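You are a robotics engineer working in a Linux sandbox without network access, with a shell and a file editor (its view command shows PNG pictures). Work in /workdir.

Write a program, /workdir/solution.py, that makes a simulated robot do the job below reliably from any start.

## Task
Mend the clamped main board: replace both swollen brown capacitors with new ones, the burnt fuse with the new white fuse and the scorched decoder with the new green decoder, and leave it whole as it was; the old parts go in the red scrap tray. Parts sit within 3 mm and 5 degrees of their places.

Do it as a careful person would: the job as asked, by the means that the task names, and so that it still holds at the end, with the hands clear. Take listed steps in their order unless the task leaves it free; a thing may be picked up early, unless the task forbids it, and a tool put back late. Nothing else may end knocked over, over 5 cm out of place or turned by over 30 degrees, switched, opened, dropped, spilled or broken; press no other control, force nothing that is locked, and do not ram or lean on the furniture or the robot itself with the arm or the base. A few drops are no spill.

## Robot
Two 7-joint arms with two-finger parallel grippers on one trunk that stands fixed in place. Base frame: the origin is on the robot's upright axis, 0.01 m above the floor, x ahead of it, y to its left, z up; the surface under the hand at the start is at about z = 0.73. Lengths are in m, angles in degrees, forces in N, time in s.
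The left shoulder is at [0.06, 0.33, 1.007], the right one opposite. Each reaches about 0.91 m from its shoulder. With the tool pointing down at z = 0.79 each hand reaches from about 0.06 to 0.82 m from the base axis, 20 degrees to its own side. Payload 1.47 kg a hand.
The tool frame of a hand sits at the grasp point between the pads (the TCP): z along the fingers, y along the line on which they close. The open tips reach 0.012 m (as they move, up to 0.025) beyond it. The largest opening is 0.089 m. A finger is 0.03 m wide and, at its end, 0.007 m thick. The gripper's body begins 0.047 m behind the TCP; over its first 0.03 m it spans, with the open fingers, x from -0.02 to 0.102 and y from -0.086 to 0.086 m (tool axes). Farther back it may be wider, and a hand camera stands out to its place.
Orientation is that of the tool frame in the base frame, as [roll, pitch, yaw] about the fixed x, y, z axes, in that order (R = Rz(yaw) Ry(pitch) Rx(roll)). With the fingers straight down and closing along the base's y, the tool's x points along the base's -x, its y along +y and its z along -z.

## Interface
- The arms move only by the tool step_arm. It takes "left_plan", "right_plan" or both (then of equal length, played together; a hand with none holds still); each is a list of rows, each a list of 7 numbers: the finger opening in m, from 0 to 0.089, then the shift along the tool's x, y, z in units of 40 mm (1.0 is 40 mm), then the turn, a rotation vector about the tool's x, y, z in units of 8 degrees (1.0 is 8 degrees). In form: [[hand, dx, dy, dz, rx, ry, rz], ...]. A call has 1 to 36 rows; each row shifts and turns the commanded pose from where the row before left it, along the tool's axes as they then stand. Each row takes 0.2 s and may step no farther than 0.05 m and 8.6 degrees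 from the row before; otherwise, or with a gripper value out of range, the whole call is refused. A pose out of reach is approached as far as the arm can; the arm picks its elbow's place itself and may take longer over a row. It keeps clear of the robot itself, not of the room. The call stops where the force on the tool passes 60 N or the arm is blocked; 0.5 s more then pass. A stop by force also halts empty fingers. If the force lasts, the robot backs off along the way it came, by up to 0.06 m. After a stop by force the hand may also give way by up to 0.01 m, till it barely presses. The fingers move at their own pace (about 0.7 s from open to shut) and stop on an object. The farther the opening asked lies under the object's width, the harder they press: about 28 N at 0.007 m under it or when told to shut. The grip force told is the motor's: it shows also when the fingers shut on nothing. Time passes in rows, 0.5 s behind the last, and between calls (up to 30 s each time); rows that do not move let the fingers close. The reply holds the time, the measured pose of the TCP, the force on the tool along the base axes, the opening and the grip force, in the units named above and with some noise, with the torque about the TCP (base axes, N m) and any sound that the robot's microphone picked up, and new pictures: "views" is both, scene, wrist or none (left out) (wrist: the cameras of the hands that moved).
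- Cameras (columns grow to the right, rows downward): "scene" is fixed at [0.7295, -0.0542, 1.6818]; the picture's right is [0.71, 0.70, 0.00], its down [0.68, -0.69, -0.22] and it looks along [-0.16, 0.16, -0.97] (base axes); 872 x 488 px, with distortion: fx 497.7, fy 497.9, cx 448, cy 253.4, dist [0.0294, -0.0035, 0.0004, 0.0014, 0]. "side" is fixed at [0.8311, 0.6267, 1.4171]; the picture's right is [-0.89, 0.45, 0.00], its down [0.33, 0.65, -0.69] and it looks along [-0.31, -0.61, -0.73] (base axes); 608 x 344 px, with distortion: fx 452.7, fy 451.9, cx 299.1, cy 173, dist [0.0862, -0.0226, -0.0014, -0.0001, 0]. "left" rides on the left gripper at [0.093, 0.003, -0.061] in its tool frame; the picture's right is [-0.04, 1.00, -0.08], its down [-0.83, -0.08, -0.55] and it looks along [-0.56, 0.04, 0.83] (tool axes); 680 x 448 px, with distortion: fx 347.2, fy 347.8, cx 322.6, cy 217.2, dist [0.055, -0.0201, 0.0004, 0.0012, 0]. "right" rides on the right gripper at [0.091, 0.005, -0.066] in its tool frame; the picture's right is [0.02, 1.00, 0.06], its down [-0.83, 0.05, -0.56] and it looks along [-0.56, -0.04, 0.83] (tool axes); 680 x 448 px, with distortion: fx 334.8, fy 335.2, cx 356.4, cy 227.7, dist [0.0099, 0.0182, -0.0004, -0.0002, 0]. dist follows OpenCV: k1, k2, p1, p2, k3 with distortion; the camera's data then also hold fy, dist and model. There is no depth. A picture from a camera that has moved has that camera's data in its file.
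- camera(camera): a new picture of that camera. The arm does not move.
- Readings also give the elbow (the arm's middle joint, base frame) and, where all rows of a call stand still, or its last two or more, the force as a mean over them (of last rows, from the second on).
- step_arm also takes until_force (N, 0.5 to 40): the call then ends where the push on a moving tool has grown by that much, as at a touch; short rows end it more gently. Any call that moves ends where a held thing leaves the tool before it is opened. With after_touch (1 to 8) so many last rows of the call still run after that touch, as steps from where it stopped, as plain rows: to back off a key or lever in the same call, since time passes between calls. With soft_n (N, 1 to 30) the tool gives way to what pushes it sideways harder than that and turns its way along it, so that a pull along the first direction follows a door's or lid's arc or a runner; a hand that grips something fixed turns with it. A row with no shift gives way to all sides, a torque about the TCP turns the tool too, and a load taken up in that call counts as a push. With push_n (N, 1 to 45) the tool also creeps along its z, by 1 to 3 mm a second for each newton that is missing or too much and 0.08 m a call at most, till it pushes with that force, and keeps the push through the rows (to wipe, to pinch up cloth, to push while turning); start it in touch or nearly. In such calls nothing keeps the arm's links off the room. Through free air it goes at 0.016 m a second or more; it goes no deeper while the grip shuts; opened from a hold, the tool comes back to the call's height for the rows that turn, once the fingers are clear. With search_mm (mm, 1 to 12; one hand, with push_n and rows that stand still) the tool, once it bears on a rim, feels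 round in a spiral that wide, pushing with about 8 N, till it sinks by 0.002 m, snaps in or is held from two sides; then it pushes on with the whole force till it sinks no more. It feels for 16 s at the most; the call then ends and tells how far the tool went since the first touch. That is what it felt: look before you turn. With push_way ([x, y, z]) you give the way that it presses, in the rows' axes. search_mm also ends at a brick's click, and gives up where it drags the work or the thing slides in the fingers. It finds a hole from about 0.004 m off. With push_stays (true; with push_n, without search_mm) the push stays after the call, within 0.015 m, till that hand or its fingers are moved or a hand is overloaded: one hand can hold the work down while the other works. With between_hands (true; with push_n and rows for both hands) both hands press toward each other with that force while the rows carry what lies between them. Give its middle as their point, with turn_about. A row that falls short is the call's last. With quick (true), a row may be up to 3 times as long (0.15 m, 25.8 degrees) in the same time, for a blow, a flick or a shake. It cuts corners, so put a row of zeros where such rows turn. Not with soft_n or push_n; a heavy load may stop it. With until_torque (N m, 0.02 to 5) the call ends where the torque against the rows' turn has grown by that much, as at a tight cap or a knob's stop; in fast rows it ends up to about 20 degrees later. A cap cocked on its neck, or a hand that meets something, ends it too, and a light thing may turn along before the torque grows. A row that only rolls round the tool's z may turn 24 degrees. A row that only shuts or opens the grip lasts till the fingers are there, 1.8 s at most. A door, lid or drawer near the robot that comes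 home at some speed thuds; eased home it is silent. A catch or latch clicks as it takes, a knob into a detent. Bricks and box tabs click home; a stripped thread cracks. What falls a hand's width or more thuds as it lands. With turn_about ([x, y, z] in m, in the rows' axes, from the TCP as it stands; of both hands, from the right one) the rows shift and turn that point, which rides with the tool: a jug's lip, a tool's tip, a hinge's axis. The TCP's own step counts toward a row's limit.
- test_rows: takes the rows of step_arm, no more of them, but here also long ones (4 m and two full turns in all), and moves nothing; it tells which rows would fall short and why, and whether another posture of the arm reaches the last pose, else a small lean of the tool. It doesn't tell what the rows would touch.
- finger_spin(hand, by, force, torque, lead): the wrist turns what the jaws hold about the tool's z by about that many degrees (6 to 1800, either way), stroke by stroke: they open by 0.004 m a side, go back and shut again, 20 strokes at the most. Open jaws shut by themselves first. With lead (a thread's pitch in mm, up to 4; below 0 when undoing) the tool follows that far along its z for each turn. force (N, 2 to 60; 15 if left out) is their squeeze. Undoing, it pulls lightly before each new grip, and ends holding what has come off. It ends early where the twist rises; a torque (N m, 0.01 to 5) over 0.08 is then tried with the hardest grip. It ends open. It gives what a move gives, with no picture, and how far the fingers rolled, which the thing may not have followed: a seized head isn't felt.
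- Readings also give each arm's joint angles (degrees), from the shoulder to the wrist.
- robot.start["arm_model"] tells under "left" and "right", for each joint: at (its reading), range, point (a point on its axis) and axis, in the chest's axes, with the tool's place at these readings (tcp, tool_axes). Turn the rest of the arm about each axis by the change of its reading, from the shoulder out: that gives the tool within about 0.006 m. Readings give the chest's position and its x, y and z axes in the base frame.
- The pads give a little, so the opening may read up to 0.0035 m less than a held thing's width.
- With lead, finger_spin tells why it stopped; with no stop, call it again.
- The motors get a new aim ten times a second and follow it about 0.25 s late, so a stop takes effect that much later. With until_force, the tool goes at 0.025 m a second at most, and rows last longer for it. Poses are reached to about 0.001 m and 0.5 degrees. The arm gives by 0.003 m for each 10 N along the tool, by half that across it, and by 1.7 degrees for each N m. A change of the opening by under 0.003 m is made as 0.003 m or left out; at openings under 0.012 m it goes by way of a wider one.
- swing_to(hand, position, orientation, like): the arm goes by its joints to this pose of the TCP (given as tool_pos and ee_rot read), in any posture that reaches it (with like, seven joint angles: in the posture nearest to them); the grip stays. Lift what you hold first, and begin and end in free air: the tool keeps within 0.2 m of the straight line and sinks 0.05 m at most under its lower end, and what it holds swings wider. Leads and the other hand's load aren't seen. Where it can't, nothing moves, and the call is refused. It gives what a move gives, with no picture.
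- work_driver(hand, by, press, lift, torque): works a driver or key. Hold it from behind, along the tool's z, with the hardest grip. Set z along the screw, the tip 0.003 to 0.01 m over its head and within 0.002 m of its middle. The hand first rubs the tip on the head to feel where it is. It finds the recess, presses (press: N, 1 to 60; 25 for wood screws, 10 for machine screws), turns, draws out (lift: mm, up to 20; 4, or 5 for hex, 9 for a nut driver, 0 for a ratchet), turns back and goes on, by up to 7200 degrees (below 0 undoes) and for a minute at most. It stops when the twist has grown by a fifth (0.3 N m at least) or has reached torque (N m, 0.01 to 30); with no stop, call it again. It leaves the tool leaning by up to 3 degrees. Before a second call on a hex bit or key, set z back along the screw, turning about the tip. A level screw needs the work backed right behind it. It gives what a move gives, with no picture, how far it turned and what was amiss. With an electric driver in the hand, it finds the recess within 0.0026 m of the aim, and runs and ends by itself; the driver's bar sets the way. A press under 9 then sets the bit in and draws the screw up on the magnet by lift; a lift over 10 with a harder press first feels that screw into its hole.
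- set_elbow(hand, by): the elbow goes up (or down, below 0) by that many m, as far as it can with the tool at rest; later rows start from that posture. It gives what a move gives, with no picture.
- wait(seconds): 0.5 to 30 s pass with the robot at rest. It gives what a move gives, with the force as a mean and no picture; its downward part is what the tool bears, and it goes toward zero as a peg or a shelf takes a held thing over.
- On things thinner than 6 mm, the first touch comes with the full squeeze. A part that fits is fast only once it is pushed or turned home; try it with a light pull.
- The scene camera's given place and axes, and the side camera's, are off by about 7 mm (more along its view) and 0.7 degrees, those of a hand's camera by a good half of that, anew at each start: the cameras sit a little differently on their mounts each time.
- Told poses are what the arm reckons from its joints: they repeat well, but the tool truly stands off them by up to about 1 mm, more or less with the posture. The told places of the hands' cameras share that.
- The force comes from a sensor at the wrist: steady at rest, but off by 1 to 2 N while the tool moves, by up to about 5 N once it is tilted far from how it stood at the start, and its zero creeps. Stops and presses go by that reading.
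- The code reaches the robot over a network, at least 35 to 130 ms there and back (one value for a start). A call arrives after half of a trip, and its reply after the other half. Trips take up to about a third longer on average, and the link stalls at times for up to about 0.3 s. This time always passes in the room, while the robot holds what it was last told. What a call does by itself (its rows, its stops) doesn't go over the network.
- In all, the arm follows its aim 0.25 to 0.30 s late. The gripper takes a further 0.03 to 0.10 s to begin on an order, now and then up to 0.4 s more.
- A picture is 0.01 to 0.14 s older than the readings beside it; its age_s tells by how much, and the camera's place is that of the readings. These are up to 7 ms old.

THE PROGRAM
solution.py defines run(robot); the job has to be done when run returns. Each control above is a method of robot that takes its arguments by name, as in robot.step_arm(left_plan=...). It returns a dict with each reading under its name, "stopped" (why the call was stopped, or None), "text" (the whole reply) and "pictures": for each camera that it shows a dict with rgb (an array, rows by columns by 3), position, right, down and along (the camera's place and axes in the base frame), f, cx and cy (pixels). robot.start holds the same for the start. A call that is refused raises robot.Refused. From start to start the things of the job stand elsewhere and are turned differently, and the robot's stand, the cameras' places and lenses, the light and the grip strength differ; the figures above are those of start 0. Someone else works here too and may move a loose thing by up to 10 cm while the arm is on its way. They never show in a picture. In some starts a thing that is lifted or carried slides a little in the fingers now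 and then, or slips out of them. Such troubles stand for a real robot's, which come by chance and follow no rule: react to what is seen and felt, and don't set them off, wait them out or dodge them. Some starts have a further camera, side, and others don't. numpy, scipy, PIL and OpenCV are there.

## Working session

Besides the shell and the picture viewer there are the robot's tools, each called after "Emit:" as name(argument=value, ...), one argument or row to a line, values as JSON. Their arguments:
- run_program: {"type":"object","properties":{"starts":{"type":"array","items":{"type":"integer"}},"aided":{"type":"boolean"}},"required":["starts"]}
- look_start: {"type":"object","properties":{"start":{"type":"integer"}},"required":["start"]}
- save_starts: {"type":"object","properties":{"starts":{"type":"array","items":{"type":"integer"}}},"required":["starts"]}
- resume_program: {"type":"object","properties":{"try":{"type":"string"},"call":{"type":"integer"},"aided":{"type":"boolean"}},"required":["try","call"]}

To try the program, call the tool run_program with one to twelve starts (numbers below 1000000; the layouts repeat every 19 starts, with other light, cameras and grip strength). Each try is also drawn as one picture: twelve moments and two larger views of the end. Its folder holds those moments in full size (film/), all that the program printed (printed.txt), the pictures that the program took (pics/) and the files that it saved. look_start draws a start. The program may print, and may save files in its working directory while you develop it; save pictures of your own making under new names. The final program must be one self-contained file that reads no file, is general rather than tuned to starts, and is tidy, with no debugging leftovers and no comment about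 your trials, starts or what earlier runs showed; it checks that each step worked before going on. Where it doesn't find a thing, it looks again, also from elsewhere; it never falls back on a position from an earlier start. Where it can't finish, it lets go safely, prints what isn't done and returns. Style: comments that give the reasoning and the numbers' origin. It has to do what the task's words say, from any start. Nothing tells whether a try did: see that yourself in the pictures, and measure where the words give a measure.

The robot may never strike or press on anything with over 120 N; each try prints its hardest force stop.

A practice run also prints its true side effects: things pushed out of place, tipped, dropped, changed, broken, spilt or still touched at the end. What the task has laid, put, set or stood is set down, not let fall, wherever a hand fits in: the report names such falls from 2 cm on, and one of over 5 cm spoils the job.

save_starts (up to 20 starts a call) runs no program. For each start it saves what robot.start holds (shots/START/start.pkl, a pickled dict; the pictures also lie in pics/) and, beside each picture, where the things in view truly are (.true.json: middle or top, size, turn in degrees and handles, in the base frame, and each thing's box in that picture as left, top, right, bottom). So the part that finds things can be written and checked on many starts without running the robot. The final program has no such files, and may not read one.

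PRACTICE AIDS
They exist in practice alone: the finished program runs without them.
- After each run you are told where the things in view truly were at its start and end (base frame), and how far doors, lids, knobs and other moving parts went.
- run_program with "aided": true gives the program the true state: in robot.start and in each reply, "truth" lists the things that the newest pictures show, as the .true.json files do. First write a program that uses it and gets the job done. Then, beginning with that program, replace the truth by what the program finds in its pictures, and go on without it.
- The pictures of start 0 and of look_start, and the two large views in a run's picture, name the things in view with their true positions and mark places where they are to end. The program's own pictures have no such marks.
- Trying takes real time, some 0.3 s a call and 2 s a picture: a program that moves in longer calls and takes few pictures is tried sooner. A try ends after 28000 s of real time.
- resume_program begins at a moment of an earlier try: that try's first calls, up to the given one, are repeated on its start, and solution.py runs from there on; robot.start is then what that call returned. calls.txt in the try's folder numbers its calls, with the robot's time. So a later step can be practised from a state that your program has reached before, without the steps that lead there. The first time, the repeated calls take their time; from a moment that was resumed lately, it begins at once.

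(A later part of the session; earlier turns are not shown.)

```bash
cd /workdir && cat src/c_arm.py
```

```text
# ---------------------------------------------------------------- the arms

class Slipped(Failed):
    """What the hand held has left it."""


class NoWay(Failed):
    """The robot refused a move."""


class Arm:
    """One arm: its kinematics, its readings, its plain moves and its feeling for forces."""

    def __init__(self, robot, name):
        self.robot, self.name = robot, name
        self.side = 1 if name == "left" else -1
        model = robot.start["arm_model"][name]
        chest = pose(np.array(robot.start["chest axes"]).T, robot.start["chest position"])
        self.zero, self.limits = np.array(model["at"]), np.array(model["range"])
        self.pivots, self.axes = apply(chest, model["point"]), unit(np.array(model["axis"]) @ chest[:3, :3].T)
        self.tool = chest @ pose(np.array(model["tool_axes"]).T, model["tcp"])
        self.shoulder = self.pivots[0]
        self.load, self.held = None, None       # the kind of part in the hand, and its pose in the tool's frame
        self.level = None                       # the hand's attitude when it took the part
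        self.heard = ""
        self.read(robot.start)
        self.aim, self.grip, self.tare = self.at, min(self.width, OPEN), self.force
        self.eye = inverse(self.at) @ View(robot.start["pictures"][name]).t
        self.eye_correction = np.zeros(6)

    def read(self, reply):
        rotation = Rotation.from_euler("xyz", reply[self.name + "_ee_rot"], degrees=True).as_matrix()
        self.at = pose(rotation, reply[self.name + "_tool_pos"])
        self.force = np.array(reply[self.name + "_force"])
        self.width = reply[self.name + "_grip_width"]
        self.joints = np.array(reply[self.name + "_joint angles"])
        self.heard += str(reply.get("heard") or "")

    def forward(self, joints):
        """The tool's pose, and each joint's pivot and axis, at these joint angles."""
        t, pivots, axes = pose(), [], []
        for pivot, axis, angle in zip(self.pivots, self.axes, joints - self.zero):
            pivots.append(t[:3, :3] @ pivot + t[:3, 3])
            axes.append(t[:3, :3] @ axis)
            step = turn(axis, angle)
            step[:3, 3] = pivot - step[:3, :3] @ pivot
            t = t @ step
        return t @ self.tool, np.array(pivots), np.array(axes)

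    def solve(self, target, joints):
        """Joint angles for a pose by damped least squares, or None. Joint 3, which swivels the
        elbow, keeps its angle. A radian weighs as much as 0.3 m, about the hand's length."""
        joints = np.array(joints, float)
        for _ in range(25):
            t, pivots, axes = self.forward(joints)
            miss = np.r_[target[:3, 3] - t[:3, 3], 0.3 * t[:3, :3] @ np.radians(turn_between(t, target))]
            if np.linalg.norm(miss) < MM:
                joints[6] = (joints[6] + 180) % 360 - 180
                return joints
            jacobian = np.vstack([np.cross(axes, t[:3, 3] - pivots).T, 0.3 * axes.T])
            jacobian[:, 2] = 0
            step = np.degrees(jacobian.T @ np.linalg.solve(jacobian @ jacobian.T + 1e-4 * np.eye(6), miss))
            joints += step * min(1, 30 / np.abs(step[:6]).max())
            joints[:6] = np.clip(joints[:6], *self.limits[:6].T)
        return None

    def at_ease(self, joints):
        """Whether short moves are possible all round: every joint 15 degrees off its limits, and the
        elbow neither straight (23 degrees) nor so folded that the hand nears the upper arm (165)."""
        return (joints is not None and 40 < joints[3] < 154
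                and np.all((joints > self.limits[:, 0] + 15) & (joints < self.limits[:, 1] - 15)))

    def posture(self, target):
        """An easy posture for a pose, or None. The elbow is up, or swivelled a little if that keeps
        the forearm from rolling over, which would make a wide swing of the way there."""
        wrist = apply(target @ inverse(self.tool), self.pivots[6]) - 0.097 * target[:3, 2] - self.shoulder
        if not 0.22 < np.linalg.norm(wrist) < 0.72:     # upper arm 0.298 + forearm 0.351 + wrist offset 0.076
            return None
        for swivel, bend in itertools.product((0, 30, -30), (50, -50)):
            guess = [-self.side * (heading(wrist) + swivel), 30, self.side * swivel, 100, 0, bend, 0]
            joints = self.solve(target, guess)
            if self.at_ease(joints) and abs(joints[4]) < 100:
                return joints
        return None

    def reaches(self, target):
        return self.posture(target) is not None

    def strain(self, target):
        """A cost for a pose: 1 with the camera turned to the shoulder, at full stretch or folded up."""
        wrist = apply(target, -0.28 * Z) - self.shoulder
        return (1 - unit(wrist[:2]) @ target[:2, 0]) / 2 + ramp(abs(np.linalg.norm(wrist) - 0.51), 0.09, 0.22)

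    def rows(self, targets, step):
        """Rows along straight lines through the targets, within the limits of a row."""
        rows, last = [], self.aim
        for target in targets:
            way, spin = target[:3, 3] - last[:3, 3], turn_between(last, target)
            count = int(max(1, np.ceil(np.linalg.norm(way) / step - 1e-6), np.ceil(np.linalg.norm(spin) / 8)))
            for i in range(count):
                axes = blend(last, target, i / count)[:3, :3]
                rows.append([float(v) for v in (self.grip, *(way @ axes / count / 0.04), *(spin / count / 8))])
            last = target
        return rows

    def order(self, control, **arguments):
        """Make a call, take its readings, and give the reason why it was stopped, if it was."""
        try:
            reply = control(**arguments)
        except self.robot.Refused as refusal:
            raise NoWay("a move of the %s arm was refused (%s)" % (self.name, refusal))
        self.read(reply)
        stopped = reply["stopped"] or ""
        if self.load and (self.width < 2 * MM or "left the tool" in stopped):
            lost, self.load, self.aim = self.load, None, self.at
            raise Slipped("the %s slipped out of the %s hand" % (lost.name, self.name))
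        return stopped

    def move(self, *targets, step=0.03, loaded=False, **options):
        """Go through the targets on straight lines. True if a touch (until_force) ended the move."""
        rows = self.rows(targets, step)
        for first in range(0, len(rows), 36):
            stopped = self.order(self.robot.step_arm, **{self.name + "_plan": rows[first:first + 36]}, **options)
            if stopped:
                break
        distance, angle = apart(self.at, targets[-1])
        short = not loaded and (distance > (8 + np.linalg.norm(self.force)) * MM or angle > 6)
        self.aim = self.at if stopped or short else targets[-1]
        touched = "as much as was asked" in stopped
        if (stopped or short) and not touched:
            raise Failed("the %s arm did not get there (%s)" % (self.name, stopped or "out of reach"))
        return touched

    def move_by(self, way, **options):
        return self.move(shift(way) @ self.aim, **options)

    def swing(self, target, joints, halvings=3):
        """Go to a pose by the joints. A swing that the robot refuses is made in halves, and a short
        piece that it still refuses on a straight line."""
        angles = Rotation.from_matrix(target[:3, :3]).as_euler("xyz", degrees=True)
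        try:
            stopped = self.order(self.robot.swing_to, hand=self.name, position=target[:3, 3].tolist(),
                                 orientation=angles.tolist(), like=joints.tolist())
        except NoWay:
            if not halvings:
                self.move(target)
                return
            middle = (self.joints + joints) / 2
            self.swing(self.forward(middle)[0], middle, halvings - 1)
            self.swing(target, joints, halvings - 1)
            return
        self.aim = self.at if stopped else target
        if stopped:
            raise Failed("the %s arm was stopped (%s)" % (self.name, stopped))

    def settle(self, target):
        """Go to a pose exactly. Friction in the joints leaves a plain move a millimetre short; a
        shake that dies away frees them. What error is left is halved, lest it be overcorrected."""
        shake = (0, 1.6, 1.6, -1.2, -1.2, 0.9, 0.9, -0.6, -0.6, 0.3, 0.3, 0)
        for _ in range(4):
            self.move(*[shift(np.full(3, off * MM)) @ target for off in shake], step=0.012)
            error = np.linalg.norm((self.at[:3, 3] - target[:3, 3]) * [1, 1, 0.4])
            if error < 0.5 * MM and apart(self.at, target)[1] < 0.7:
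                return
            self.aim = blend(target, self.at, 0.5 if error < 2 * MM else 0.9)

        self.load, self.grip = None, float(min(opening, OPEN))
        self.move(self.aim)

    def close_on(self, kind, t, width):
        """Shut the fingers on a part at pose t. The pads may give by 3.5 mm."""
        opening, self.tare = self.grip, self.force
        self.set_grip(0)
        if abs(self.width - width) > 3.5 * MM:
            self.set_grip(opening)
            raise Failed("the %s hand missed the %s" % (self.name, kind.name))
        self.load, self.held, self.level = kind, inverse(self.at) @ t, self.at
        self.held[1, 3] = 0      # the pads centre it

    def touch(self, way):
        """Feel along a way at 10 mm/s; True if something is met. 3 N is just above the error of
        the force while the tool moves."""
        self.tare = self.force
        return self.move_by(way, step=2 * MM, until_force=3)

    def give(self):
        """How far the tool yields to a force: 0.7 mm/N, and as the arm turns about its shoulder,
        0.4 mm/N more at right angles to it."""
        out = unit((self.at[:3, 3] - self.shoulder) * [1, 1, 0])
        return (0.7 * np.eye(3) + 0.4 * (np.outer(out, Z) + np.outer(Z, out))) * MM

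    def bear(self, force):
        """In touch, press down with that force (or pull, below 0) and not sideways."""
        self.move_by(0.9 * self.give() @ (self.force - self.tare - force * Z), loaded=True)

    def press(self, forces):
        """In touch, press down with each force in turn, until something snaps."""
        for force in forces:
            if "snap" not in self.heard:
                self.bear(force)

    def search(self):
        """In touch, feel round for a hole and push down into it."""
        stopped = self.order(self.robot.step_arm, **{self.name + "_plan": self.rows([self.aim] * 3, 1)},
                             push_n=12, push_way=(-self.aim[2, :3]).tolist(), search_mm=3)
        self.aim = self.at if stopped else shift(self.give() @ (self.tare - self.force)) @ self.at
```

```bash
cd /workdir && sed -n 1,360p src/d_job.py
```

```text
# ---------------------------------------------------------------- moving about and looking

HOVER = 0.045       # clears the tallest parts on the board, which stand 37 mm high


class Workplace:
    """The two arms over the bench: getting about, and finding where things are."""

    def __init__(self, robot):
        self.robot, self.bench = robot, Bench()
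        self.arms = [Arm(robot, "left"), Arm(robot, "right")]

    def other(self, arm):
        return self.arms[arm is self.arms[0]]

    def nearest(self, point):
        return min(self.arms, key=lambda arm: np.linalg.norm(point - arm.shoulder))

    def load_boxes(self, arm):
        return [arm.load.box(arm.at @ arm.held, self.bench.k)] if arm.load else []

    def skin(self, arm):
        """Points on a hand and on what it holds, in the tool's frame."""
        load = [arm.load.box(arm.held, self.bench.k).surface(0.008)] if arm.load else []
        return np.vstack([hand_skin(round(arm.width, 3)), *load])

    def park(self, arm):
        """Out of the cameras' way and the other arm's: in front of its shoulder, a hand's length up."""
        place = pose(pointing_down(0), (0.35, arm.side * 0.38, 0.97))
        if apart(arm.aim, place)[0] > 0.01:
            self.travel(arm, place, alone=False)

    def travel(self, arm, target, alone=True):
        """Go to a pose in free air: up, across by the joints, and down. The way is raised and drawn
        to the arm's own side until it is clear. Unless both hands work together, the other one parks."""
        other = self.other(arm)
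        if alone:
            self.park(other)
        boxes = self.bench.obstacles() + hand_boxes(other.at, other.width) + self.load_boxes(other)
        skin, joints = self.skin(arm), arm.posture(target)
        if joints is None:
            raise Failed("a place is out of the %s arm's reach" % arm.name)

        def room(poses):
            points = np.vstack([apply(t, skin) for t in poses])
            return min(box.distance(points).min() for box in boxes)

        def rising(t, extra):
            up = shift(Z * (extra + max(0, self.bench.level(0) + 0.065 - apply(t, skin)[:, 2].min()))) @ t
            return up, shift(0.6 * extra * unit((arm.shoulder + 0.3 * X - t[:3, 3]) * [1, 1, 0])) @ up

        distance, angle = apart(arm.aim, target)
        if distance < 0.15 and angle < 25 and arm.at_ease(arm.solve(target, arm.joints)):
            if room(blend(arm.aim, target, share) for share in np.linspace(0, 1, 6)) > 4 * MM:
                arm.move(target)
                return
        ways = []
        for extra in (0, 0.03, 0.06, 0.1, 0.16):
            start, end = rising(arm.aim, extra), rising(target, extra)
            first, last = arm.solve(start[1], arm.joints), arm.solve(end[1], joints)
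            if first is not None and last is not None:
                path = [arm.forward(q)[0] for q in np.linspace(first, last, 12)]
                ways.append((room(path[1:-1]), start, path, end, last))
                if ways[-1][0] > 0.02:
                    break
        if not ways:
            raise Failed("no way was found for the %s arm" % arm.name)
        _, start, path, end, joints = max(ways, key=lambda way: way[0])
        if apart(arm.aim, start[1])[0] > 4 * MM:
            arm.move(*start)
        try:
            arm.swing(end[1], joints)
        except NoWay:       # the robot allows only narrow swings; this one is known to be clear
            arm.move(*path[1:6], loaded=True)
            arm.swing(end[1], joints)
        if apart(end[1], target)[0] > 0.1 * MM:
            arm.move(end[0], target)

    def look(self, arm=None):
        """A picture from a hand's camera, or from the scene camera."""
        name = arm.name if arm else "scene"
        hands = [box for a in self.arms for box in hand_boxes(a.at, a.width)[:-2 if a is arm else None]]
        return View(self.robot.camera(camera=name)["pictures"][name], hands, arm.eye_correction if arm else np.zeros(6))

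    def look_at(self, arm, point, distance, yaw=0, tilt=34):
        """A picture with the point a little above its middle, clear of the fingers. At a tilt of 34
        degrees the camera looks straight down; what is too far or near for that is viewed at a slant."""
        boxes = self.bench.obstacles()
        for slant, share, farther in itertools.product((0, -10, 10, -20, 20, -30, 30), (1, 0.7, 0.4, 0), (1, 1.2)):
            attitude = pointing_down(heading(point - arm.shoulder) + yaw * share, tilt + slant)
            target = placed(attitude, apply(arm.eye, np.array([0, -0.15, 1]) * distance * farther), point)
            if hand_clear(target, arm.width, boxes, 0.045 if arm.load else 0.02) and arm.reaches(target):
                self.travel(arm, target)
                return self.look(arm)
        raise Failed("a place could not be viewed")

    def spot_board(self, view, middle, half):
        """Take the board's rough place from the biggest green rectangle in a view, if there is one.
        The grey cover and the brown capacitors tell its ends apart."""
        bench = self.bench
        points = grid(shift([*middle[:2], bench.level(0)]), half, half, 0.004)
        rgb, seen = view.ground(points)
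        score, t = best_rectangles(ramp(green(rgb), 0.3, 0.6) * seen, points, np.ptp(bench.PLATE, axis=0)[:2] * bench.k,
                                   angles=range(0, 180, 3))[0]
        if score < 0.4:
            return False
        tops = np.vstack([grid(shift(seat.place + seat.old.size[2] / 2 * Z), *seat.old.size[:2] / 2, 0.003).reshape(-1, 3)
                          for seat in (*bench.capacitors, bench.cover)]) * bench.k
        if bench.board_print is None:
            bench.board = min((t, t @ turn(Z, 180)), key=lambda t: green(view.colours(view.project(apply(t, tops)))).mean())
        else:
            bench.board = min((t, t @ turn(Z, 180)), key=lambda t: apart(t, bench.board)[1])
        return True

    def find_board(self, arm):
        """Find the board roughly and give a picture of it from above."""
        ahead = np.array([0.6, 0, self.bench.level(0)])      # the middle of what both arms reach
        for first_look in (self.look, lambda: self.look_at(arm, ahead, 0.38)):
            if self.spot_board(first_look(), ahead, 0.4):
                view = self.look_at(arm, self.bench.board[:3, 3], 0.27)
                if self.spot_board(view, self.bench.board[:3, 3], 0.2):
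                    return view
        raise Failed("the main board was not found")

    def calibrate(self, arm):
        """Find how the camera truly sits on a hand, together with the board's pose and scale: the
        hand's own fingers and the board's outline must fit in pictures from all sides."""
        bench, shots = self.bench, []
        for distance, yaw, tilt, opening in ((0.21, -80, 34, 0.02), (0.2, -30, 5, 0.05), (0.21, 0, 55, OPEN),
                                             (0.2, 30, 10, 0.02), (0.21, 80, 34, OPEN)):
            arm.set_grip(opening)
            shots.append((self.look_at(arm, bench.board[:3, 3], distance, yaw, tilt), arm.at, arm.width))
        correction = np.zeros(6)

        def corrected(view, place):
            return lambda x: view.t @ inverse(view.t @ nudge(correction + x[:6])) @ place(x)

        def board(x):
            return bench.board @ nudge([*x[6:9], 0, 0, x[9]])

        fingers = [Finger(view, width, side, corrected(view, lambda x, at=at: at))
                   for view, at, width in shots for side in (-1, 1)]
        plates = [Outline(view, bench.PLATE, green, corrected(view, lambda x: scaled(board(x), bench.k + x[10])))
                  for view, _, _ in shots]
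        correction = fit(fingers, (4, 4, 6, 0.3, 0.3, 0.3), (24, 12, 6, 3, 2))[0]
        x, support = fit(fingers + plates, (4, 4, 6, 0.5, 0.5, 0.5, 10, 10, 10, 3, 0.04), (20, 12, 6, 3, 2, 2))
        if support < 0.45:
            raise Failed("the %s camera's pictures of the board do not agree" % arm.name)
        arm.eye_correction, bench.board, bench.k = correction + x[:6], board(x), bench.k + x[10]
        for view, _, _ in shots:
            view.t = view.t @ nudge(arm.eye_correction)
        return [(view, scaled(bench.board, bench.k)) for view, _, _ in shots]

    def overview(self, arm, x=0.07, y=0.18):
        """A wide picture of the bench, so far beyond the board and to this arm's side of it."""
        middle = self.bench.board[:3, 3] + [x, y * arm.side, 0]
        return self.look_at(arm, middle, 0.36, -heading(middle - arm.shoulder), 40)

    def find_tray(self, views):
        bench = self.bench
        points = grid(shift([*bench.board[:2, 3], bench.level(bench.MAT_TOP)]), 0.3, 0.5, 0.004)
        rgb, seen = map(np.array, zip(*(view.ground(points) for view in views)))
        size = bench.TRAY * bench.k if bench.tray is None else bench.tray_size
        score, t = best_rectangles((red(rgb) * seen).sum(0) / np.maximum(seen.sum(0), 1), points, 2 * size[:2],
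                                   angles=range(0, 180, 5))[0]
        solid = Box(pose(), size * [-1, -1, 0], size).corners()
        x, support = fit([Outline(view, solid, red, lambda x: t @ nudge(x) @ np.diag([1 + x[6], 1 + x[7], 1, 1]), 0.3)
                          for view in views], (8, 8, 0.5, 0.1, 0.1, 5, 0.05, 0.05), (15, 8, 4, 3))
        if score < 0.3 or support < 0.35:
            raise Failed("the scrap tray was not found")
        bench.tray, bench.tray_size = t @ nudge(x), size * [1 + x[6], 1 + x[7], 1]

    def find_mat(self, views):
        bench = self.bench
        points = grid(shift([*bench.board[:2, 3], bench.level(bench.MAT_TOP)]), 0.25, 0.5, 0.004)
        standing = bench.fixtures() + [Box(bench.tray, bench.tray_size * [-1, -1, 0], bench.tray_size)]
        rgb, seen = map(np.array, zip(*(view.ground(points, standing) for view in views)))
        likeness = ((cool(rgb) * seen).sum(0) + 0.007) / (seen.sum(0) + 0.01)       # what is hidden is likely mat
        _, t = best_rectangles(likeness, points, np.multiply(bench.MAT[1][:2], 2 * bench.k * MM), angles=range(50, 131, 2))[0]
        if apply(inverse(t), bench.tray[:3, 3])[0] < 0:
            t = t @ turn(Z, 180)

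        def place(x):
            return scaled(t @ nudge(x), bench.k)

        edges = [Outline(view, block(*bench.MAT) * [1, 1, 0.02], cool, place, 0.5, standing) for view in views]
        t = t @ nudge(fit(edges, (15, 8, 0.05, 0.01, 0.01, 3), (20, 10, 5, 3))[0])
        holders = [Outline(view, block(*corners), red, place, 0.5) for view in views for corners in bench.HOLDERS]
        x, support = fit(edges + holders, (3, 3, 0.05, 0.01, 0.01, 1), (4, 3, 2))
        if support < 0.3:
            raise Failed("the mat was not found")
        bench.mat = t @ nudge(x)

    def survey(self):
        """Learn the cameras' places, the board with its print, the tray and the mat."""
        bench = self.bench = Bench()
        for arm in self.arms:
            arm.eye_correction = np.zeros(6)
            self.park(arm)
        self.find_board(self.arms[0])
        sightings, overviews = [], []
        for arm in self.arms:
            sightings += self.calibrate(arm)
            overviews.append(self.overview(arm))
        bench.board[2, 3] = np.mean([t[2, 3] for _, t in sightings])
        bench.k = np.mean([t[2, 2] for _, t in sightings])
        bench.board_print = Print(sightings, 0.074, 0.044, bench.on_board())
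        lid = shift(bench.cover.place + COVER.size[2] / 2 * Z)
        bench.cover_print = Print([(view, t @ lid) for view, t in sightings], *COVER.size[:2] / 2 - 2 * MM)
        self.find_tray(overviews)
        self.find_mat(overviews)
        for view in overviews:
            self.note_loose(view, view.t[:3, 3] + 0.35 * view.t[:3, 2], 0.33, 0.0014)

    def register(self, view, seat):
        """Bring the board's pose up to date from its print, for it creeps on the mat as it is worked
        on. The fit is best at the seat, and it takes in this arm's own error there."""
        bench = self.bench
        behind = bench.on_board() + [box for arm in self.arms for box in self.load_boxes(arm)]
        rough = scaled(bench.board_print.search(view, scaled(bench.board, bench.k), 0.03, range(-10, 11, 2), behind),
                       1 / bench.k)
        patches = Patches(view, bench.board_print, lambda x: scaled(rough @ nudge(x), bench.k), seat.place, behind)
        x, support = fit([patches], (3, 3, 1, 0.5, 0.5, 2), (8, 3, 2))
        if support < 0.3:
            return False
        found, foot = rough @ nudge(x), seat.place * [1, 1, 0] * bench.k
        bench.board = placed(turn(Z, heading(found[:3, 0])), foot, np.r_[apply(found, foot)[:2], bench.level(0)])
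        return True

    def hover(self, arm, seat, t):
        """Go over a pose that is given in the board's frame, look where the board is now, and give
        that pose in the base frame."""
        bench = self.bench
        self.travel(arm, shift(HOVER * Z) @ bench.board @ t, alone=False)
        if not self.register(self.look(arm), seat):
            if not self.register(self.look_at(arm, bench.board[:3, 3], 0.22), seat):
                if not self.register(self.find_board(arm), seat):
                    raise Failed("the board's print was not recognised")
        if apart(arm.aim, shift(HOVER * Z) @ bench.board @ t)[0] > 5 * MM:
            self.travel(arm, shift(HOVER * Z) @ bench.board @ t, alone=False)
        return bench.board @ t

    def note_loose(self, view, middle, half, step):
        """Note the new parts that a view shows in a square, in place of those noted there before."""
        bench = self.bench
        found = [(kind, t) for _, kind, t in sorted(bench.spot_loose(view, middle, half, step), key=lambda f: -f[0])]

        def outdated(kind, t):
            inside = np.abs(t[:2, 3] - middle[:2]).max() < half - 0.015 and view.sees(t[None, :3, 3], bench.fixtures())[0]
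            return kind is not COVER and (inside or any(apart(t, new)[0] < 0.015 for _, new in found))

        bench.loose = found + [entry for entry in bench.loose if not outdated(*entry)]

    def take_note(self, kind, near, within):
        """Take the nearest part of a kind off the list of loose parts and give its pose, or None."""
        loose = self.bench.loose
        distance, index = min(((np.linalg.norm(t[:2, 3] - near[:2]), i) for i, (other, t) in enumerate(loose)
                               if other is kind), default=(np.inf, 0))
        return loose.pop(index)[1] if distance < within else None

    def examine(self, kind, place):
        """The exact pose of a part that seems to lie at a place, from two close-ups, or None."""
        bench, arm = self.bench, self.nearest(place)
        if arm.grip < OPEN:
            arm.set_grip(OPEN)
        views = [self.look_at(arm, place, 0.2)]
        self.note_loose(views[0], place, 0.13, 0.001)
        guess = self.take_note(kind, place, 0.12)
        if guess is None:
            return None
        along = kind.rest_frame(guess)[:3, 0] * 0.09        # this view shows an end
        beside = min((guess[:3, 3] + along, guess[:3, 3] - along), key=lambda p: abs(np.linalg.norm(p - arm.shoulder) - 0.65))
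        views.append(self.look_at(arm, beside, 0.2))
        t, support = measure_loose(kind, views, guess, bench.k, bench.fixtures())
        if support < 0.55:
            return None
        # Two pictures tell height and lean poorly, so the part is taken to lie flat if that fits as well.
        middle = bench.onto_ground(t[:3, 3]) + kind.footprint[2] * bench.k / 2 * Z
        flat = pose(turn(Z, heading(kind.rest_frame(t)[:3, 0])), middle) @ kind.lying
        flat, flat_support = kind.refine(views, flat, bench.k, bench.fixtures(), (2, 2, 0.02, 0.02, 0.02, 4))
        if flat_support > support - 0.1 and bench.has_room(kind.box(flat, bench.k)):
            t = flat
        return t @ key_turn(kind, [(view, t) for view in views], bench.k, True) if kind.prongs else t

    def find(self, kind):
        """The pose of a loose part: first where one was last seen, then all over the bench."""
        left, right = self.arms
        for arm, x, y in ((None, 0, 0), (left, 0.07, 0.18), (right, 0.07, 0.18), (left, -0.1, 0), (right, 0.14, -0.05)):
            if arm:
                view = self.overview(arm, x, y)
                self.note_loose(view, view.t[:3, 3] + 0.35 * view.t[:3, 2], 0.33, 0.0014)
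            for place in [t[:3, 3] for other, t in self.bench.loose if other is kind][:3]:
                t = self.examine(kind, place)
                if t is not None:
                    return t
        raise Failed("no %s was found" % kind.name)

    def find_cover(self):
        """The pose of the cover that was set aside, by the print on its top."""
        bench, lid = self.bench, shift(COVER.size[2] / 2 * Z)
        last = next(t for kind, t in bench.loose if kind is COVER)
        for distance, within, angles in ((0.2, 0.02, range(-12, 13, 4)), (0.28, 0.11, range(0, 360, 5)), (0.2, 0.02, range(0, 360, 5))):
            view = self.look_at(self.nearest(last[:3, 3]), last[:3, 3], distance)
            rough = scaled(bench.cover_print.search(view, scaled(last, bench.k) @ lid, within, angles) @ inverse(lid), 1 / bench.k)
            x, support = fit([Patches(view, bench.cover_print, lambda x: scaled(rough @ nudge(x), bench.k) @ lid)],
                             (3, 3, 0.05, 0.05, 0.05, 4), (6, 3, 2))
            if support > 0.3:
                last = rough @ nudge(x)
                if distance < 0.25:
                    self.take_note(COVER, last[:3, 3], 1)
                    return last
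        raise Failed("the shield cover was not found")


# ---------------------------------------------------------------- the repair

PLAY = 0.014        # open fingers leave 7 mm on each side of a part


class Repair(Workplace):
    """The steps of the job."""

    def seat_grips(self, arm, seat):
        """The grips with which an arm can work at a seat, in the part's frame, the best first."""
        bench = self.bench
        seated, boxes = bench.seated(seat), bench.obstacles(0.5 * MM, but=[seat])
        for grip in sorted(seat.new.seat_grips(bench.k), key=lambda grip: grip.cost + arm.strain(seated @ grip.t)):
            if grip.on(seated).clear(boxes, PLAY) and arm.reaches(shift((HOVER + 0.02) * Z) @ seated @ grip.t):
                yield grip

    def plan_pull(self, arm, seat):
        """A grip on the seated part, and a pose in the board's frame in which the other hand's shut
        fingers hold the board down. The closer they are to the part, the less it can lever the board up."""
        bench, helper = self.bench, self.other(arm)
        boxes, seated = bench.obstacles(2 * MM), bench.seated(seat)
        foot = np.multiply(bench.CLAMP[0][1][:2], MM)
        ahead = (heading(bench.board[:3, 0]) + 45) % 90 - 45
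        presses = []
        for x, y, lean in itertools.product(range(-70, 71, 10), range(-36, 37, 12), (55, 45, 30)):
            spot = np.array([x, y, 0]) * MM
            lever = max(((foot + s * seat.place[:2]) / (foot + s * spot[:2])).max() for s in (-1, 1))
            t = placed(pointing_down(ahead, 0, -helper.side * lean), [0, -helper.side * 7 * MM, tip(0)],
                       apply(bench.board, spot * bench.k))
            if (t[1, 3] - seated[1, 3]) * helper.side > 0 and hand_clear(shift(MM * Z) @ t, 0, boxes):
                presses.append((2 * np.log(lever), t))
        grips = [(grip.cost + arm.strain(seated @ grip.t), grip) for grip in self.seat_grips(arm, seat)]
        for (_, grip), (_, press) in sorted(itertools.product(grips, presses), key=lambda pair: pair[0][0] + pair[1][0]):
            hand = seated @ grip.t
            if (np.linalg.norm(apply(hand, -0.12 * Z) - apply(press, -0.12 * Z)) > 0.13     # the bodies, roughly
                    and hand_clear(hand, grip.width + PLAY, hand_boxes(press, 0), 0.01) and helper.reaches(press)):
                return grip, inverse(bench.board) @ press
        raise Failed("the hands cannot both get at the %s" % seat.old.name)

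    def pull_out(self, arm, seat):
        """Pull a part straight up out of its seat, with a force that grows until it comes, while
        the other hand holds the board down."""
        bench, helper = self.bench, self.other(arm)
        grip, press = self.plan_pull(arm, seat)
```

```bash
cd /workdir && sed -n 361,720p src/d_job.py
```

```text
        self.park(arm)
        helper.set_grip(0)
        helper.move(shift(6 * MM * Z) @ self.hover(helper, seat, press), step=0.012)
        if not helper.touch(-0.012 * Z):
            raise Failed("the board was not felt")
        for force in (12, 20):
            helper.bear(force)
        arm.set_grip(grip.width + PLAY)
        target = self.hover(arm, seat, shift(seat.place * bench.k) @ grip.t)
        arm.settle(target)
        arm.close_on(seat.holds, bench.seated(seat), grip.width)
        arm.heard, start = "", arm.at
        for force in range(0, 49, 3):
            if force > 15:
                helper.bear(min(1.3 * force, 50))
            arm.bear(-force)
            if "pop" in arm.heard or arm.at[2, 3] > start[2, 3] + 5 * MM:
                seat.holds = None
                break
        else:
            raise Failed("the %s did not come out" % seat.old.name)
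        arm.move(pose(start, [*start[:2, 3], arm.aim[2, 3]]), shift(HOVER * Z) @ start, step=0.008)
        helper.bear(0)
        self.park(helper)

    def put_down(self, arm, points, free, useful=lambda t: True):
        """Set the held part down where a level map has most room for it and the fingers, turned so
        that its pose is useful. Gives that pose."""
        bench, kind = self.bench, arm.load
        step, boxes = np.linalg.norm(points[0, 1] - points[0, 0]), bench.obstacles(2 * MM)
        axes = unit([points[0, 1] - points[0, 0], points[1, 0] - points[0, 0]])
        room = np.float32(ndimage.distance_transform_edt(np.pad(free, 1)) - ndimage.distance_transform_edt(~np.pad(free, 1)))[1:-1, 1:-1] * step
        part = kind.box(arm.held, bench.k).surface(step)
        shape = np.vstack([part, hand_skin(round(arm.width + PLAY, 3))]) - arm.held[:3, 3]
        options = []
        for spin in range(-180, 180, 20):
            attitude = turn(Z, spin) @ pose(arm.level)
            around = apply(attitude, shape)
            lowest = min(around[len(part):, 2].min(), apply(attitude @ pose(arm.held), kind.solid * bench.k)[:, 2].min())
            cells = np.int32(np.round(around[around[:, 2] < lowest + 0.025] @ axes.T / step))
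            size = np.abs(cells).max()
            footprint = np.zeros((2 * size + 1,) * 2, np.uint8)
            footprint[cells[:, 1] + size, cells[:, 0] + size] = 1
            merit = (np.minimum(cv2.erode(room, footprint), 0.03)
                     - 0.03 * np.linalg.norm(points - points.mean((0, 1)), axis=-1))
            for index in np.argsort(-merit, axis=None)[:60:10]:
                t = placed(attitude, arm.held[:3, 3], points.reshape(-1, 3)[index] - lowest * Z)
                options.append((merit.flat[index] - 0.008 * (arm.strain(t) + abs(spin) / 180), t))
        for _, t in sorted(options, key=lambda option: -option[0]):
            if hand_clear(shift(2 * MM * Z) @ t, arm.width + PLAY, boxes) and arm.reaches(t) and useful(t @ arm.held):
                break
        else:
            raise Failed("there is no room to put the %s down" % kind.name)
        self.travel(arm, shift(HOVER * Z) @ t)
        arm.tare = arm.force
        if not arm.move(shift(8 * MM * Z) @ t, until_force=3) and not arm.touch(-0.02 * Z):
            raise Failed("no ground was felt under the %s" % kind.name)
        arm.bear(0.5)
        t = arm.at @ arm.held
        arm.set_grip(arm.width + PLAY)
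        arm.move_by(HOVER * Z, step=0.015)
        return t

    def scrap(self, arm):
        """Lay the held part on a free piece of the tray's floor."""
        bench = self.bench
        view = self.look_at(arm, bench.tray[:3, 3], 0.26)
        view.hands += self.load_boxes(arm)
        self.find_tray([view])
        points = grid(bench.tray @ shift(3 * MM * Z), *bench.tray_size[:2] - 6 * MM, 0.003)
        rgb, seen = view.ground(points)
        self.put_down(arm, points, ndimage.binary_closing(np.pad(resembles(rgb, rgb[seen]) & seen, 2, "edge"))[2:-2, 2:-2])

    def set_aside(self, arm, sideways=0.0, useful=lambda t: True):
        """Lay the held part on the bare table in front of the mat, where both arms reach easily."""
        bench, kind = self.bench, arm.load
        line = np.linspace((0.35, sideways, bench.level(bench.TABLE_TOP)), (0.48, sideways, bench.level(bench.TABLE_TOP)), 14)
        middle = line[np.abs(bench.off_mat(line) - 0.07).argmin()]
        view = self.look_at(arm, middle, 0.28)
        view.hands += self.load_boxes(arm)
        points = grid(shift(middle), 0.08, 0.14, 0.004)
        free = ndimage.binary_closing(bench.bare(view, points)[1]) & (bench.off_mat(points) > 0)
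        if kind is not COVER and kind.flatness(arm.level @ arm.held) < 0.7:
            # A standing part is leant over as far as the hand's plug and camera allow, to settle on its side.
            tilt = np.degrees(np.arcsin(arm.level[2, 0]))
            leans = (turn(Y, 55 - tilt), turn(Y, -30 - tilt), turn(X, 35), turn(X, -35))
            arm.level = max((arm.level @ lean for lean in leans), key=lambda t: kind.flatness(t @ arm.held))
        t = self.put_down(arm, points, free, useful)
        bench.loose.insert(0, (kind, t))

    def choose_grip(self, options):
        """The cheapest (arm, grip) that is free and within reach, and the fingers' play; or None.
        In a tight place, less play and a smaller margin have to do."""
        options = sorted(options, key=lambda option: option[1].cost + option[0].strain(option[1].t))
        for margin, play in ((3 * MM, PLAY), (2 * MM, 8 * MM), (0.5 * MM, 5 * MM)):
            boxes = self.bench.obstacles(margin)
            for arm, grip in options:
                if grip.clear(boxes, play) and arm.reaches(grip.t) and arm.reaches(shift(HOVER * Z) @ grip.t):
                    return arm, grip, play
        return None

    def pick_up(self, kind, t, arm, grip, play):
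        """Lift a loose part, after a last look that it still lies at pose t."""
        bench = self.bench
        bench.loose.insert(0, (kind, t))
        up = unit(Z - grip.t[:3, 1] * grip.t[2, 1])         # in the plane of the pads
        arm.set_grip(grip.width + play)
        self.travel(arm, shift(HOVER * up) @ grip.t)
        now, support = kind.refine([self.look(arm)], t, bench.k, bench.fixtures(), (0.7, 0.7, 0.7, 0.1, 0.1, 2))
        if support < 0.4:
            raise Failed("the %s is no longer where it was" % kind.name)
        grip, t = grip.on(now @ inverse(t)), now
        above = kind.footprint[2] * bench.k + 4 * MM
        arm.settle(shift(above * up) @ grip.t)
        # So thin a part as a fuse needs the tips right on the ground, so for that they feel for it.
        if arm.touch(-up * (above + 2 * MM * isinstance(kind, Fuse))):
            short = (arm.at[:3, 3] - grip.t[:3, 3]) @ up
            arm.bear(0)
            arm.move_by(up * max(tip(grip.width) - tip(arm.grip) + 0.5 * MM, 0))
            if short > 2.5 * MM:
                raise Failed("the fingers met something beside the %s" % kind.name)
        arm.close_on(kind, t, grip.width)
        bench.loose.pop(0)
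        arm.move_by(HOVER * Z, step=0.01)

    def fetch(self, seat):
        """Pick up the part for a seat, in a grip from which it can be fitted, and give that arm. A
        part that lies too far, too close to something or the wrong way round is first laid out."""
        bench, kind = self.bench, seat.new
        fitters = {arm: list(itertools.islice(self.seat_grips(arm, seat), 4)) for arm in self.arms}

        def ready(t, most_strain=2.0):
            if kind is COVER:
                options = [(arm, grip.on(t)) for arm in self.arms for grip in fitters[arm]]
            else:
                options = [(arm, grip) for arm in self.arms for grip in kind.ready_grips(t, bench.k)
                           if fitters[self.other(arm) if kind.prongs else arm] and kind.flatness(t) > 0.7]
            for arm, grip in options:
                fitter = self.other(arm) if kind.prongs else arm
                grip.cost += fitters[fitter][0].cost + fitter.strain(bench.seated(seat) @ fitters[fitter][0].t)
            return self.choose_grip((arm, grip) for arm, grip in options if arm.strain(grip.t) < most_strain)

        for _ in range(3):
            t = self.find_cover() if kind is COVER else self.find(kind)
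            choice = ready(t)
            if choice:
                self.pick_up(kind, t, *choice)
                return choice[0]
            choice = self.choose_grip(itertools.product(self.arms, kind.any_grips(t, bench.k)))
            if not choice:
                break
            self.pick_up(kind, t, *choice)
            self.set_aside(choice[0], 0.05 * choice[0].side, lambda t: kind.flatness(t) < 0.98 or ready(t, 0.6))
        bench.loose.append((kind, t))
        raise Failed("the %s cannot be gripped where it lies" % kind.name)

    def measure_held(self, arm, sightings, either_end):
        """Find how a part sits in a hand from (view, the hand's pose); the first is the hand's own.
        The pads leave it free only in their plane. The two arms may disagree by a millimetre."""
        kind, k = arm.load, self.bench.k

        def place(index):
            return lambda x: shift(x[6:] * MM * (index > 0)) @ sightings[index][1] @ moved(arm.held, x)

        outlines = [o for i, (view, _) in enumerate(sightings) for o in kind.outlines(view, place(i), k)]
        x, support = fit(outlines, (4, 0.3, 4, 1.5, 8, 1.5, 1, 1, 1), (16, 10, 6, 3, 2, 2))
        if support < 0.4:
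            raise Failed("the %s does not sit in the fingers as it should" % kind.name)
        turned = key_turn(kind, [(view, place(i)(x)) for i, (view, _) in enumerate(sightings)], k, either_end)
        arm.held = moved(arm.held, x) @ turned

    def meeting_pose(self, giver):
        """Where a hand offers a part: low over the bare table, leaning so that the hands form a V."""
        return pose(pointing_down(90 * giver.side, -45), (0.43, 0, self.bench.level(0) + 0.09))

    def hand_over(self, giver, seat):
        """The other hand takes the part by its top, in a grip that suits the seat."""
        taker, kind = self.other(giver), giver.load
        self.travel(giver, self.meeting_pose(giver))
        sightings = [(self.look(giver), giver.at)]
        self.measure_held(giver, sightings, True)
        part, boxes = giver.at @ giver.held, [box.widened(MM) for box in hand_boxes(giver.at, giver.width)]

        def deepest(grip):
            """The grip, drawn back as far as the giver's fingers make necessary, or None."""
            drawn_back = (grip.on(part @ shift(back * MM * Z)) for back in range(5))
            return next((grip for grip in drawn_back if grip.clear(boxes, PLAY)), None)

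        for grip in self.seat_grips(taker, seat):
            before = part @ shift(0.05 * Z) @ grip.t
            if deepest(grip) and taker.reaches(before) and taker.at_ease(taker.solve(part @ grip.t, taker.posture(before))):
                break
        else:
            raise Failed("the %s cannot be handed over as it is held" % kind.name)
        taker.set_grip(grip.width + PLAY)
        self.travel(taker, before, alone=False)
        self.measure_held(giver, sightings + [(self.look(taker), giver.at)], False)
        seen = giver.at @ giver.held
        part = frame(seen[:3, 2], part[:3, 1], seen[:3, 3])
        grip = deepest(grip)
        if not grip:
            raise Failed("too little of the %s stands out of the fingers" % kind.name)
        taker.settle(shift(0.02 * part[:3, 2]) @ grip.t)
        if taker.move(grip.t, until_force=4):
            raise Failed("the fingers bumped into the %s" % kind.name)
        taker.close_on(kind, seen, grip.width)
        giver.set_grip(OPEN)
        return taker

    def inspect(self, arm):
        """Turn a held part before the other hand's camera. Views from several sides tell the part's
        place in the fingers apart from any disagreement between the arms."""
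        watcher, start, wrist = self.other(arm), arm.aim, arm.joints[6]
        boxes = hand_boxes(watcher.at, watcher.width) + self.bench.obstacles()
        rolls = [0]
        for way in (1, -1):
            for roll in range(20 * way, 140 * way, 20 * way):
                if (not arm.at_ease(np.r_[arm.joints[:6], wrist + roll]) or max(rolls) - roll > 140
                        or not hand_clear(start @ turn(Z, roll), arm.width, boxes, 4 * MM)):
                    break
                rolls.append(roll)
        sightings = [(self.look(arm), arm.at)]
        for roll in sorted({min(rolls), (min(rolls) + max(rolls)) / 2, max(rolls)}):
            arm.move(start @ turn(Z, roll))
            sightings.append((self.look(watcher), arm.at))
        self.measure_held(arm, sightings, False)
        arm.move(arm.aim @ shift(-0.05 * Z))
        self.park(watcher)

    def follow_slide(self, arm):
        """Look whether the held part has slid in the fingers. One picture measures less well than the
        several before, so it counts only where the part has moved by more than 2 pixels."""
        view, t, corners = self.look(arm), arm.at @ arm.held, arm.load.body * self.bench.k
        outlines = arm.load.outlines(view, lambda x: arm.at @ moved(arm.held, x), self.bench.k)
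        x, support = fit(outlines, (0.7, 0.1, 4, 0.3, 6, 0.3), (12, 6, 3, 2))
        way = view.project(apply(arm.at @ moved(arm.held, x), corners)) - view.project(apply(t, corners))
        if support > 0.6 and np.linalg.norm(way, axis=1).mean() > 2:
            arm.held = moved(arm.held, x)

    def set_in(self, arm, seat):
        """Bring the held part down into its seat, as far as it goes under 14 N: from about 20 N on it
        may slide or keel over in the fingers. True if it has entered; otherwise it is lifted again."""
        bench, kind = self.bench, seat.new
        places = [shift(seat.place * bench.k) @ turn(Z, yaw) for yaw in ((0, 180) if kind is FUSE else (0,))]

        def hand(place):
            return bench.board @ place @ inverse(arm.held)

        def entered():
            off = arm.at[:3, 3] - hand(place)[:3, 3]
            return "snap" in arm.heard or (-2 * MM < off[2] < kind.entry * MM and np.linalg.norm(off[:2]) < 4 * MM)

        place = min(places, key=lambda place: arm.strain(hand(place)) - 9 * arm.reaches(hand(place)))
        self.hover(arm, seat, place @ inverse(arm.held))
        self.follow_slide(arm)
        arm.settle(shift(0.011 * Z) @ hand(place))
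        arm.heard = ""
        if arm.touch(-0.015 * Z):
            arm.press((4, 8))
            if not entered():
                arm.search()
            if entered():
                arm.press((10, 14))
            done = entered()
            arm.bear(0)
            if done:
                return True
        arm.move_by(HOVER * Z, step=0.008)
        return False

    def press_home(self, arm, seat):
        """Let go of a part that has entered its seat, and unless it has snapped home already, press
        on its top with the shut fingers: flat, or if the hand leans, with their lower corner."""
        bench, kind = self.bench, seat.new
        seat.holds = kind
        arm.set_grip(arm.width + PLAY)
        arm.move_by(0.03 * Z, step=0.012)
        if "snap" in arm.heard:
            return True
        tilt = round(np.degrees(np.arcsin(arm.aim[2, 0])), -1)
        top = placed(pointing_down(heading(arm.aim[:3, 0]), tilt), lowest_point(0, tilt),
                     apply(bench.seated(seat), kind.size[2] * bench.k / 2 * Z))
        arm.set_grip(0)
        arm.settle(shift(9 * MM * Z) @ top)
        if not arm.touch(-0.014 * Z):
            seat.holds = None
            bench.loose.insert(0, (kind, bench.seated(seat)))
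            raise Failed("the %s has fallen off its seat" % kind.name)
        arm.press(range(8, 60, 7))      # a push fit takes up to 42 N
        arm.bear(0)
        arm.move(shift(0.03 * Z) @ top, step=0.012)
        return "snap" in arm.heard

    def fit_new(self, seat):
        if seat.holds:
            return
        arm = self.fetch(seat)
        if seat.new.prongs:
            arm = self.hand_over(arm, seat)
            self.inspect(arm)
        if not any(self.set_in(arm, seat) for _ in range(2)):
            raise Failed("the %s did not go in" % seat.new.name)
        if not self.press_home(arm, seat):
            raise Failed("the %s did not snap home" % seat.new.name)

    def remove(self, seat):
        arm = self.nearest(self.bench.tray[:3, 3])
        self.pull_out(arm, seat)
        if seat.old is COVER:
            self.set_aside(arm, 0.17 * arm.side)
        else:
            self.scrap(arm)

    def let_go(self):
        """After a mishap: take the hands out of the work, and lay down what they hold."""
        for arm in self.arms:
            if arm.at[2, 3] < self.bench.level(0) + 0.16:
                with suppress(Failed):
                    arm.move_by(0.04 * Z - 0.02 * arm.aim[:3, 2], step=0.01)
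        for arm in self.arms:
            if arm.load:
                with suppress(Failed):
                    self.set_aside(arm, 0.05 * arm.side)

    def attempt(self, step, *arguments, tries=3):
        for _ in range(tries):
            try:
                step(*arguments)
                return True
            except Failed as trouble:
                print("Trouble:", trouble)
                self.let_go()
        return False

    def mend(self):
        if not self.attempt(self.survey):
            return
        bench = self.bench
        for seat in bench.capacitors:
            self.attempt(self.remove, seat)
        for seat in bench.capacitors:
            self.attempt(self.fit_new, seat)
        self.attempt(self.remove, bench.fuse)
        self.attempt(self.fit_new, bench.fuse)
        self.attempt(self.remove, bench.cover)
        self.attempt(self.remove, bench.decoder)
        self.attempt(self.fit_new, bench.decoder)
        self.attempt(self.fit_new, bench.cover)
        for arm in self.arms:
            self.park(arm)


def run(robot):
    Repair(robot).mend()
```

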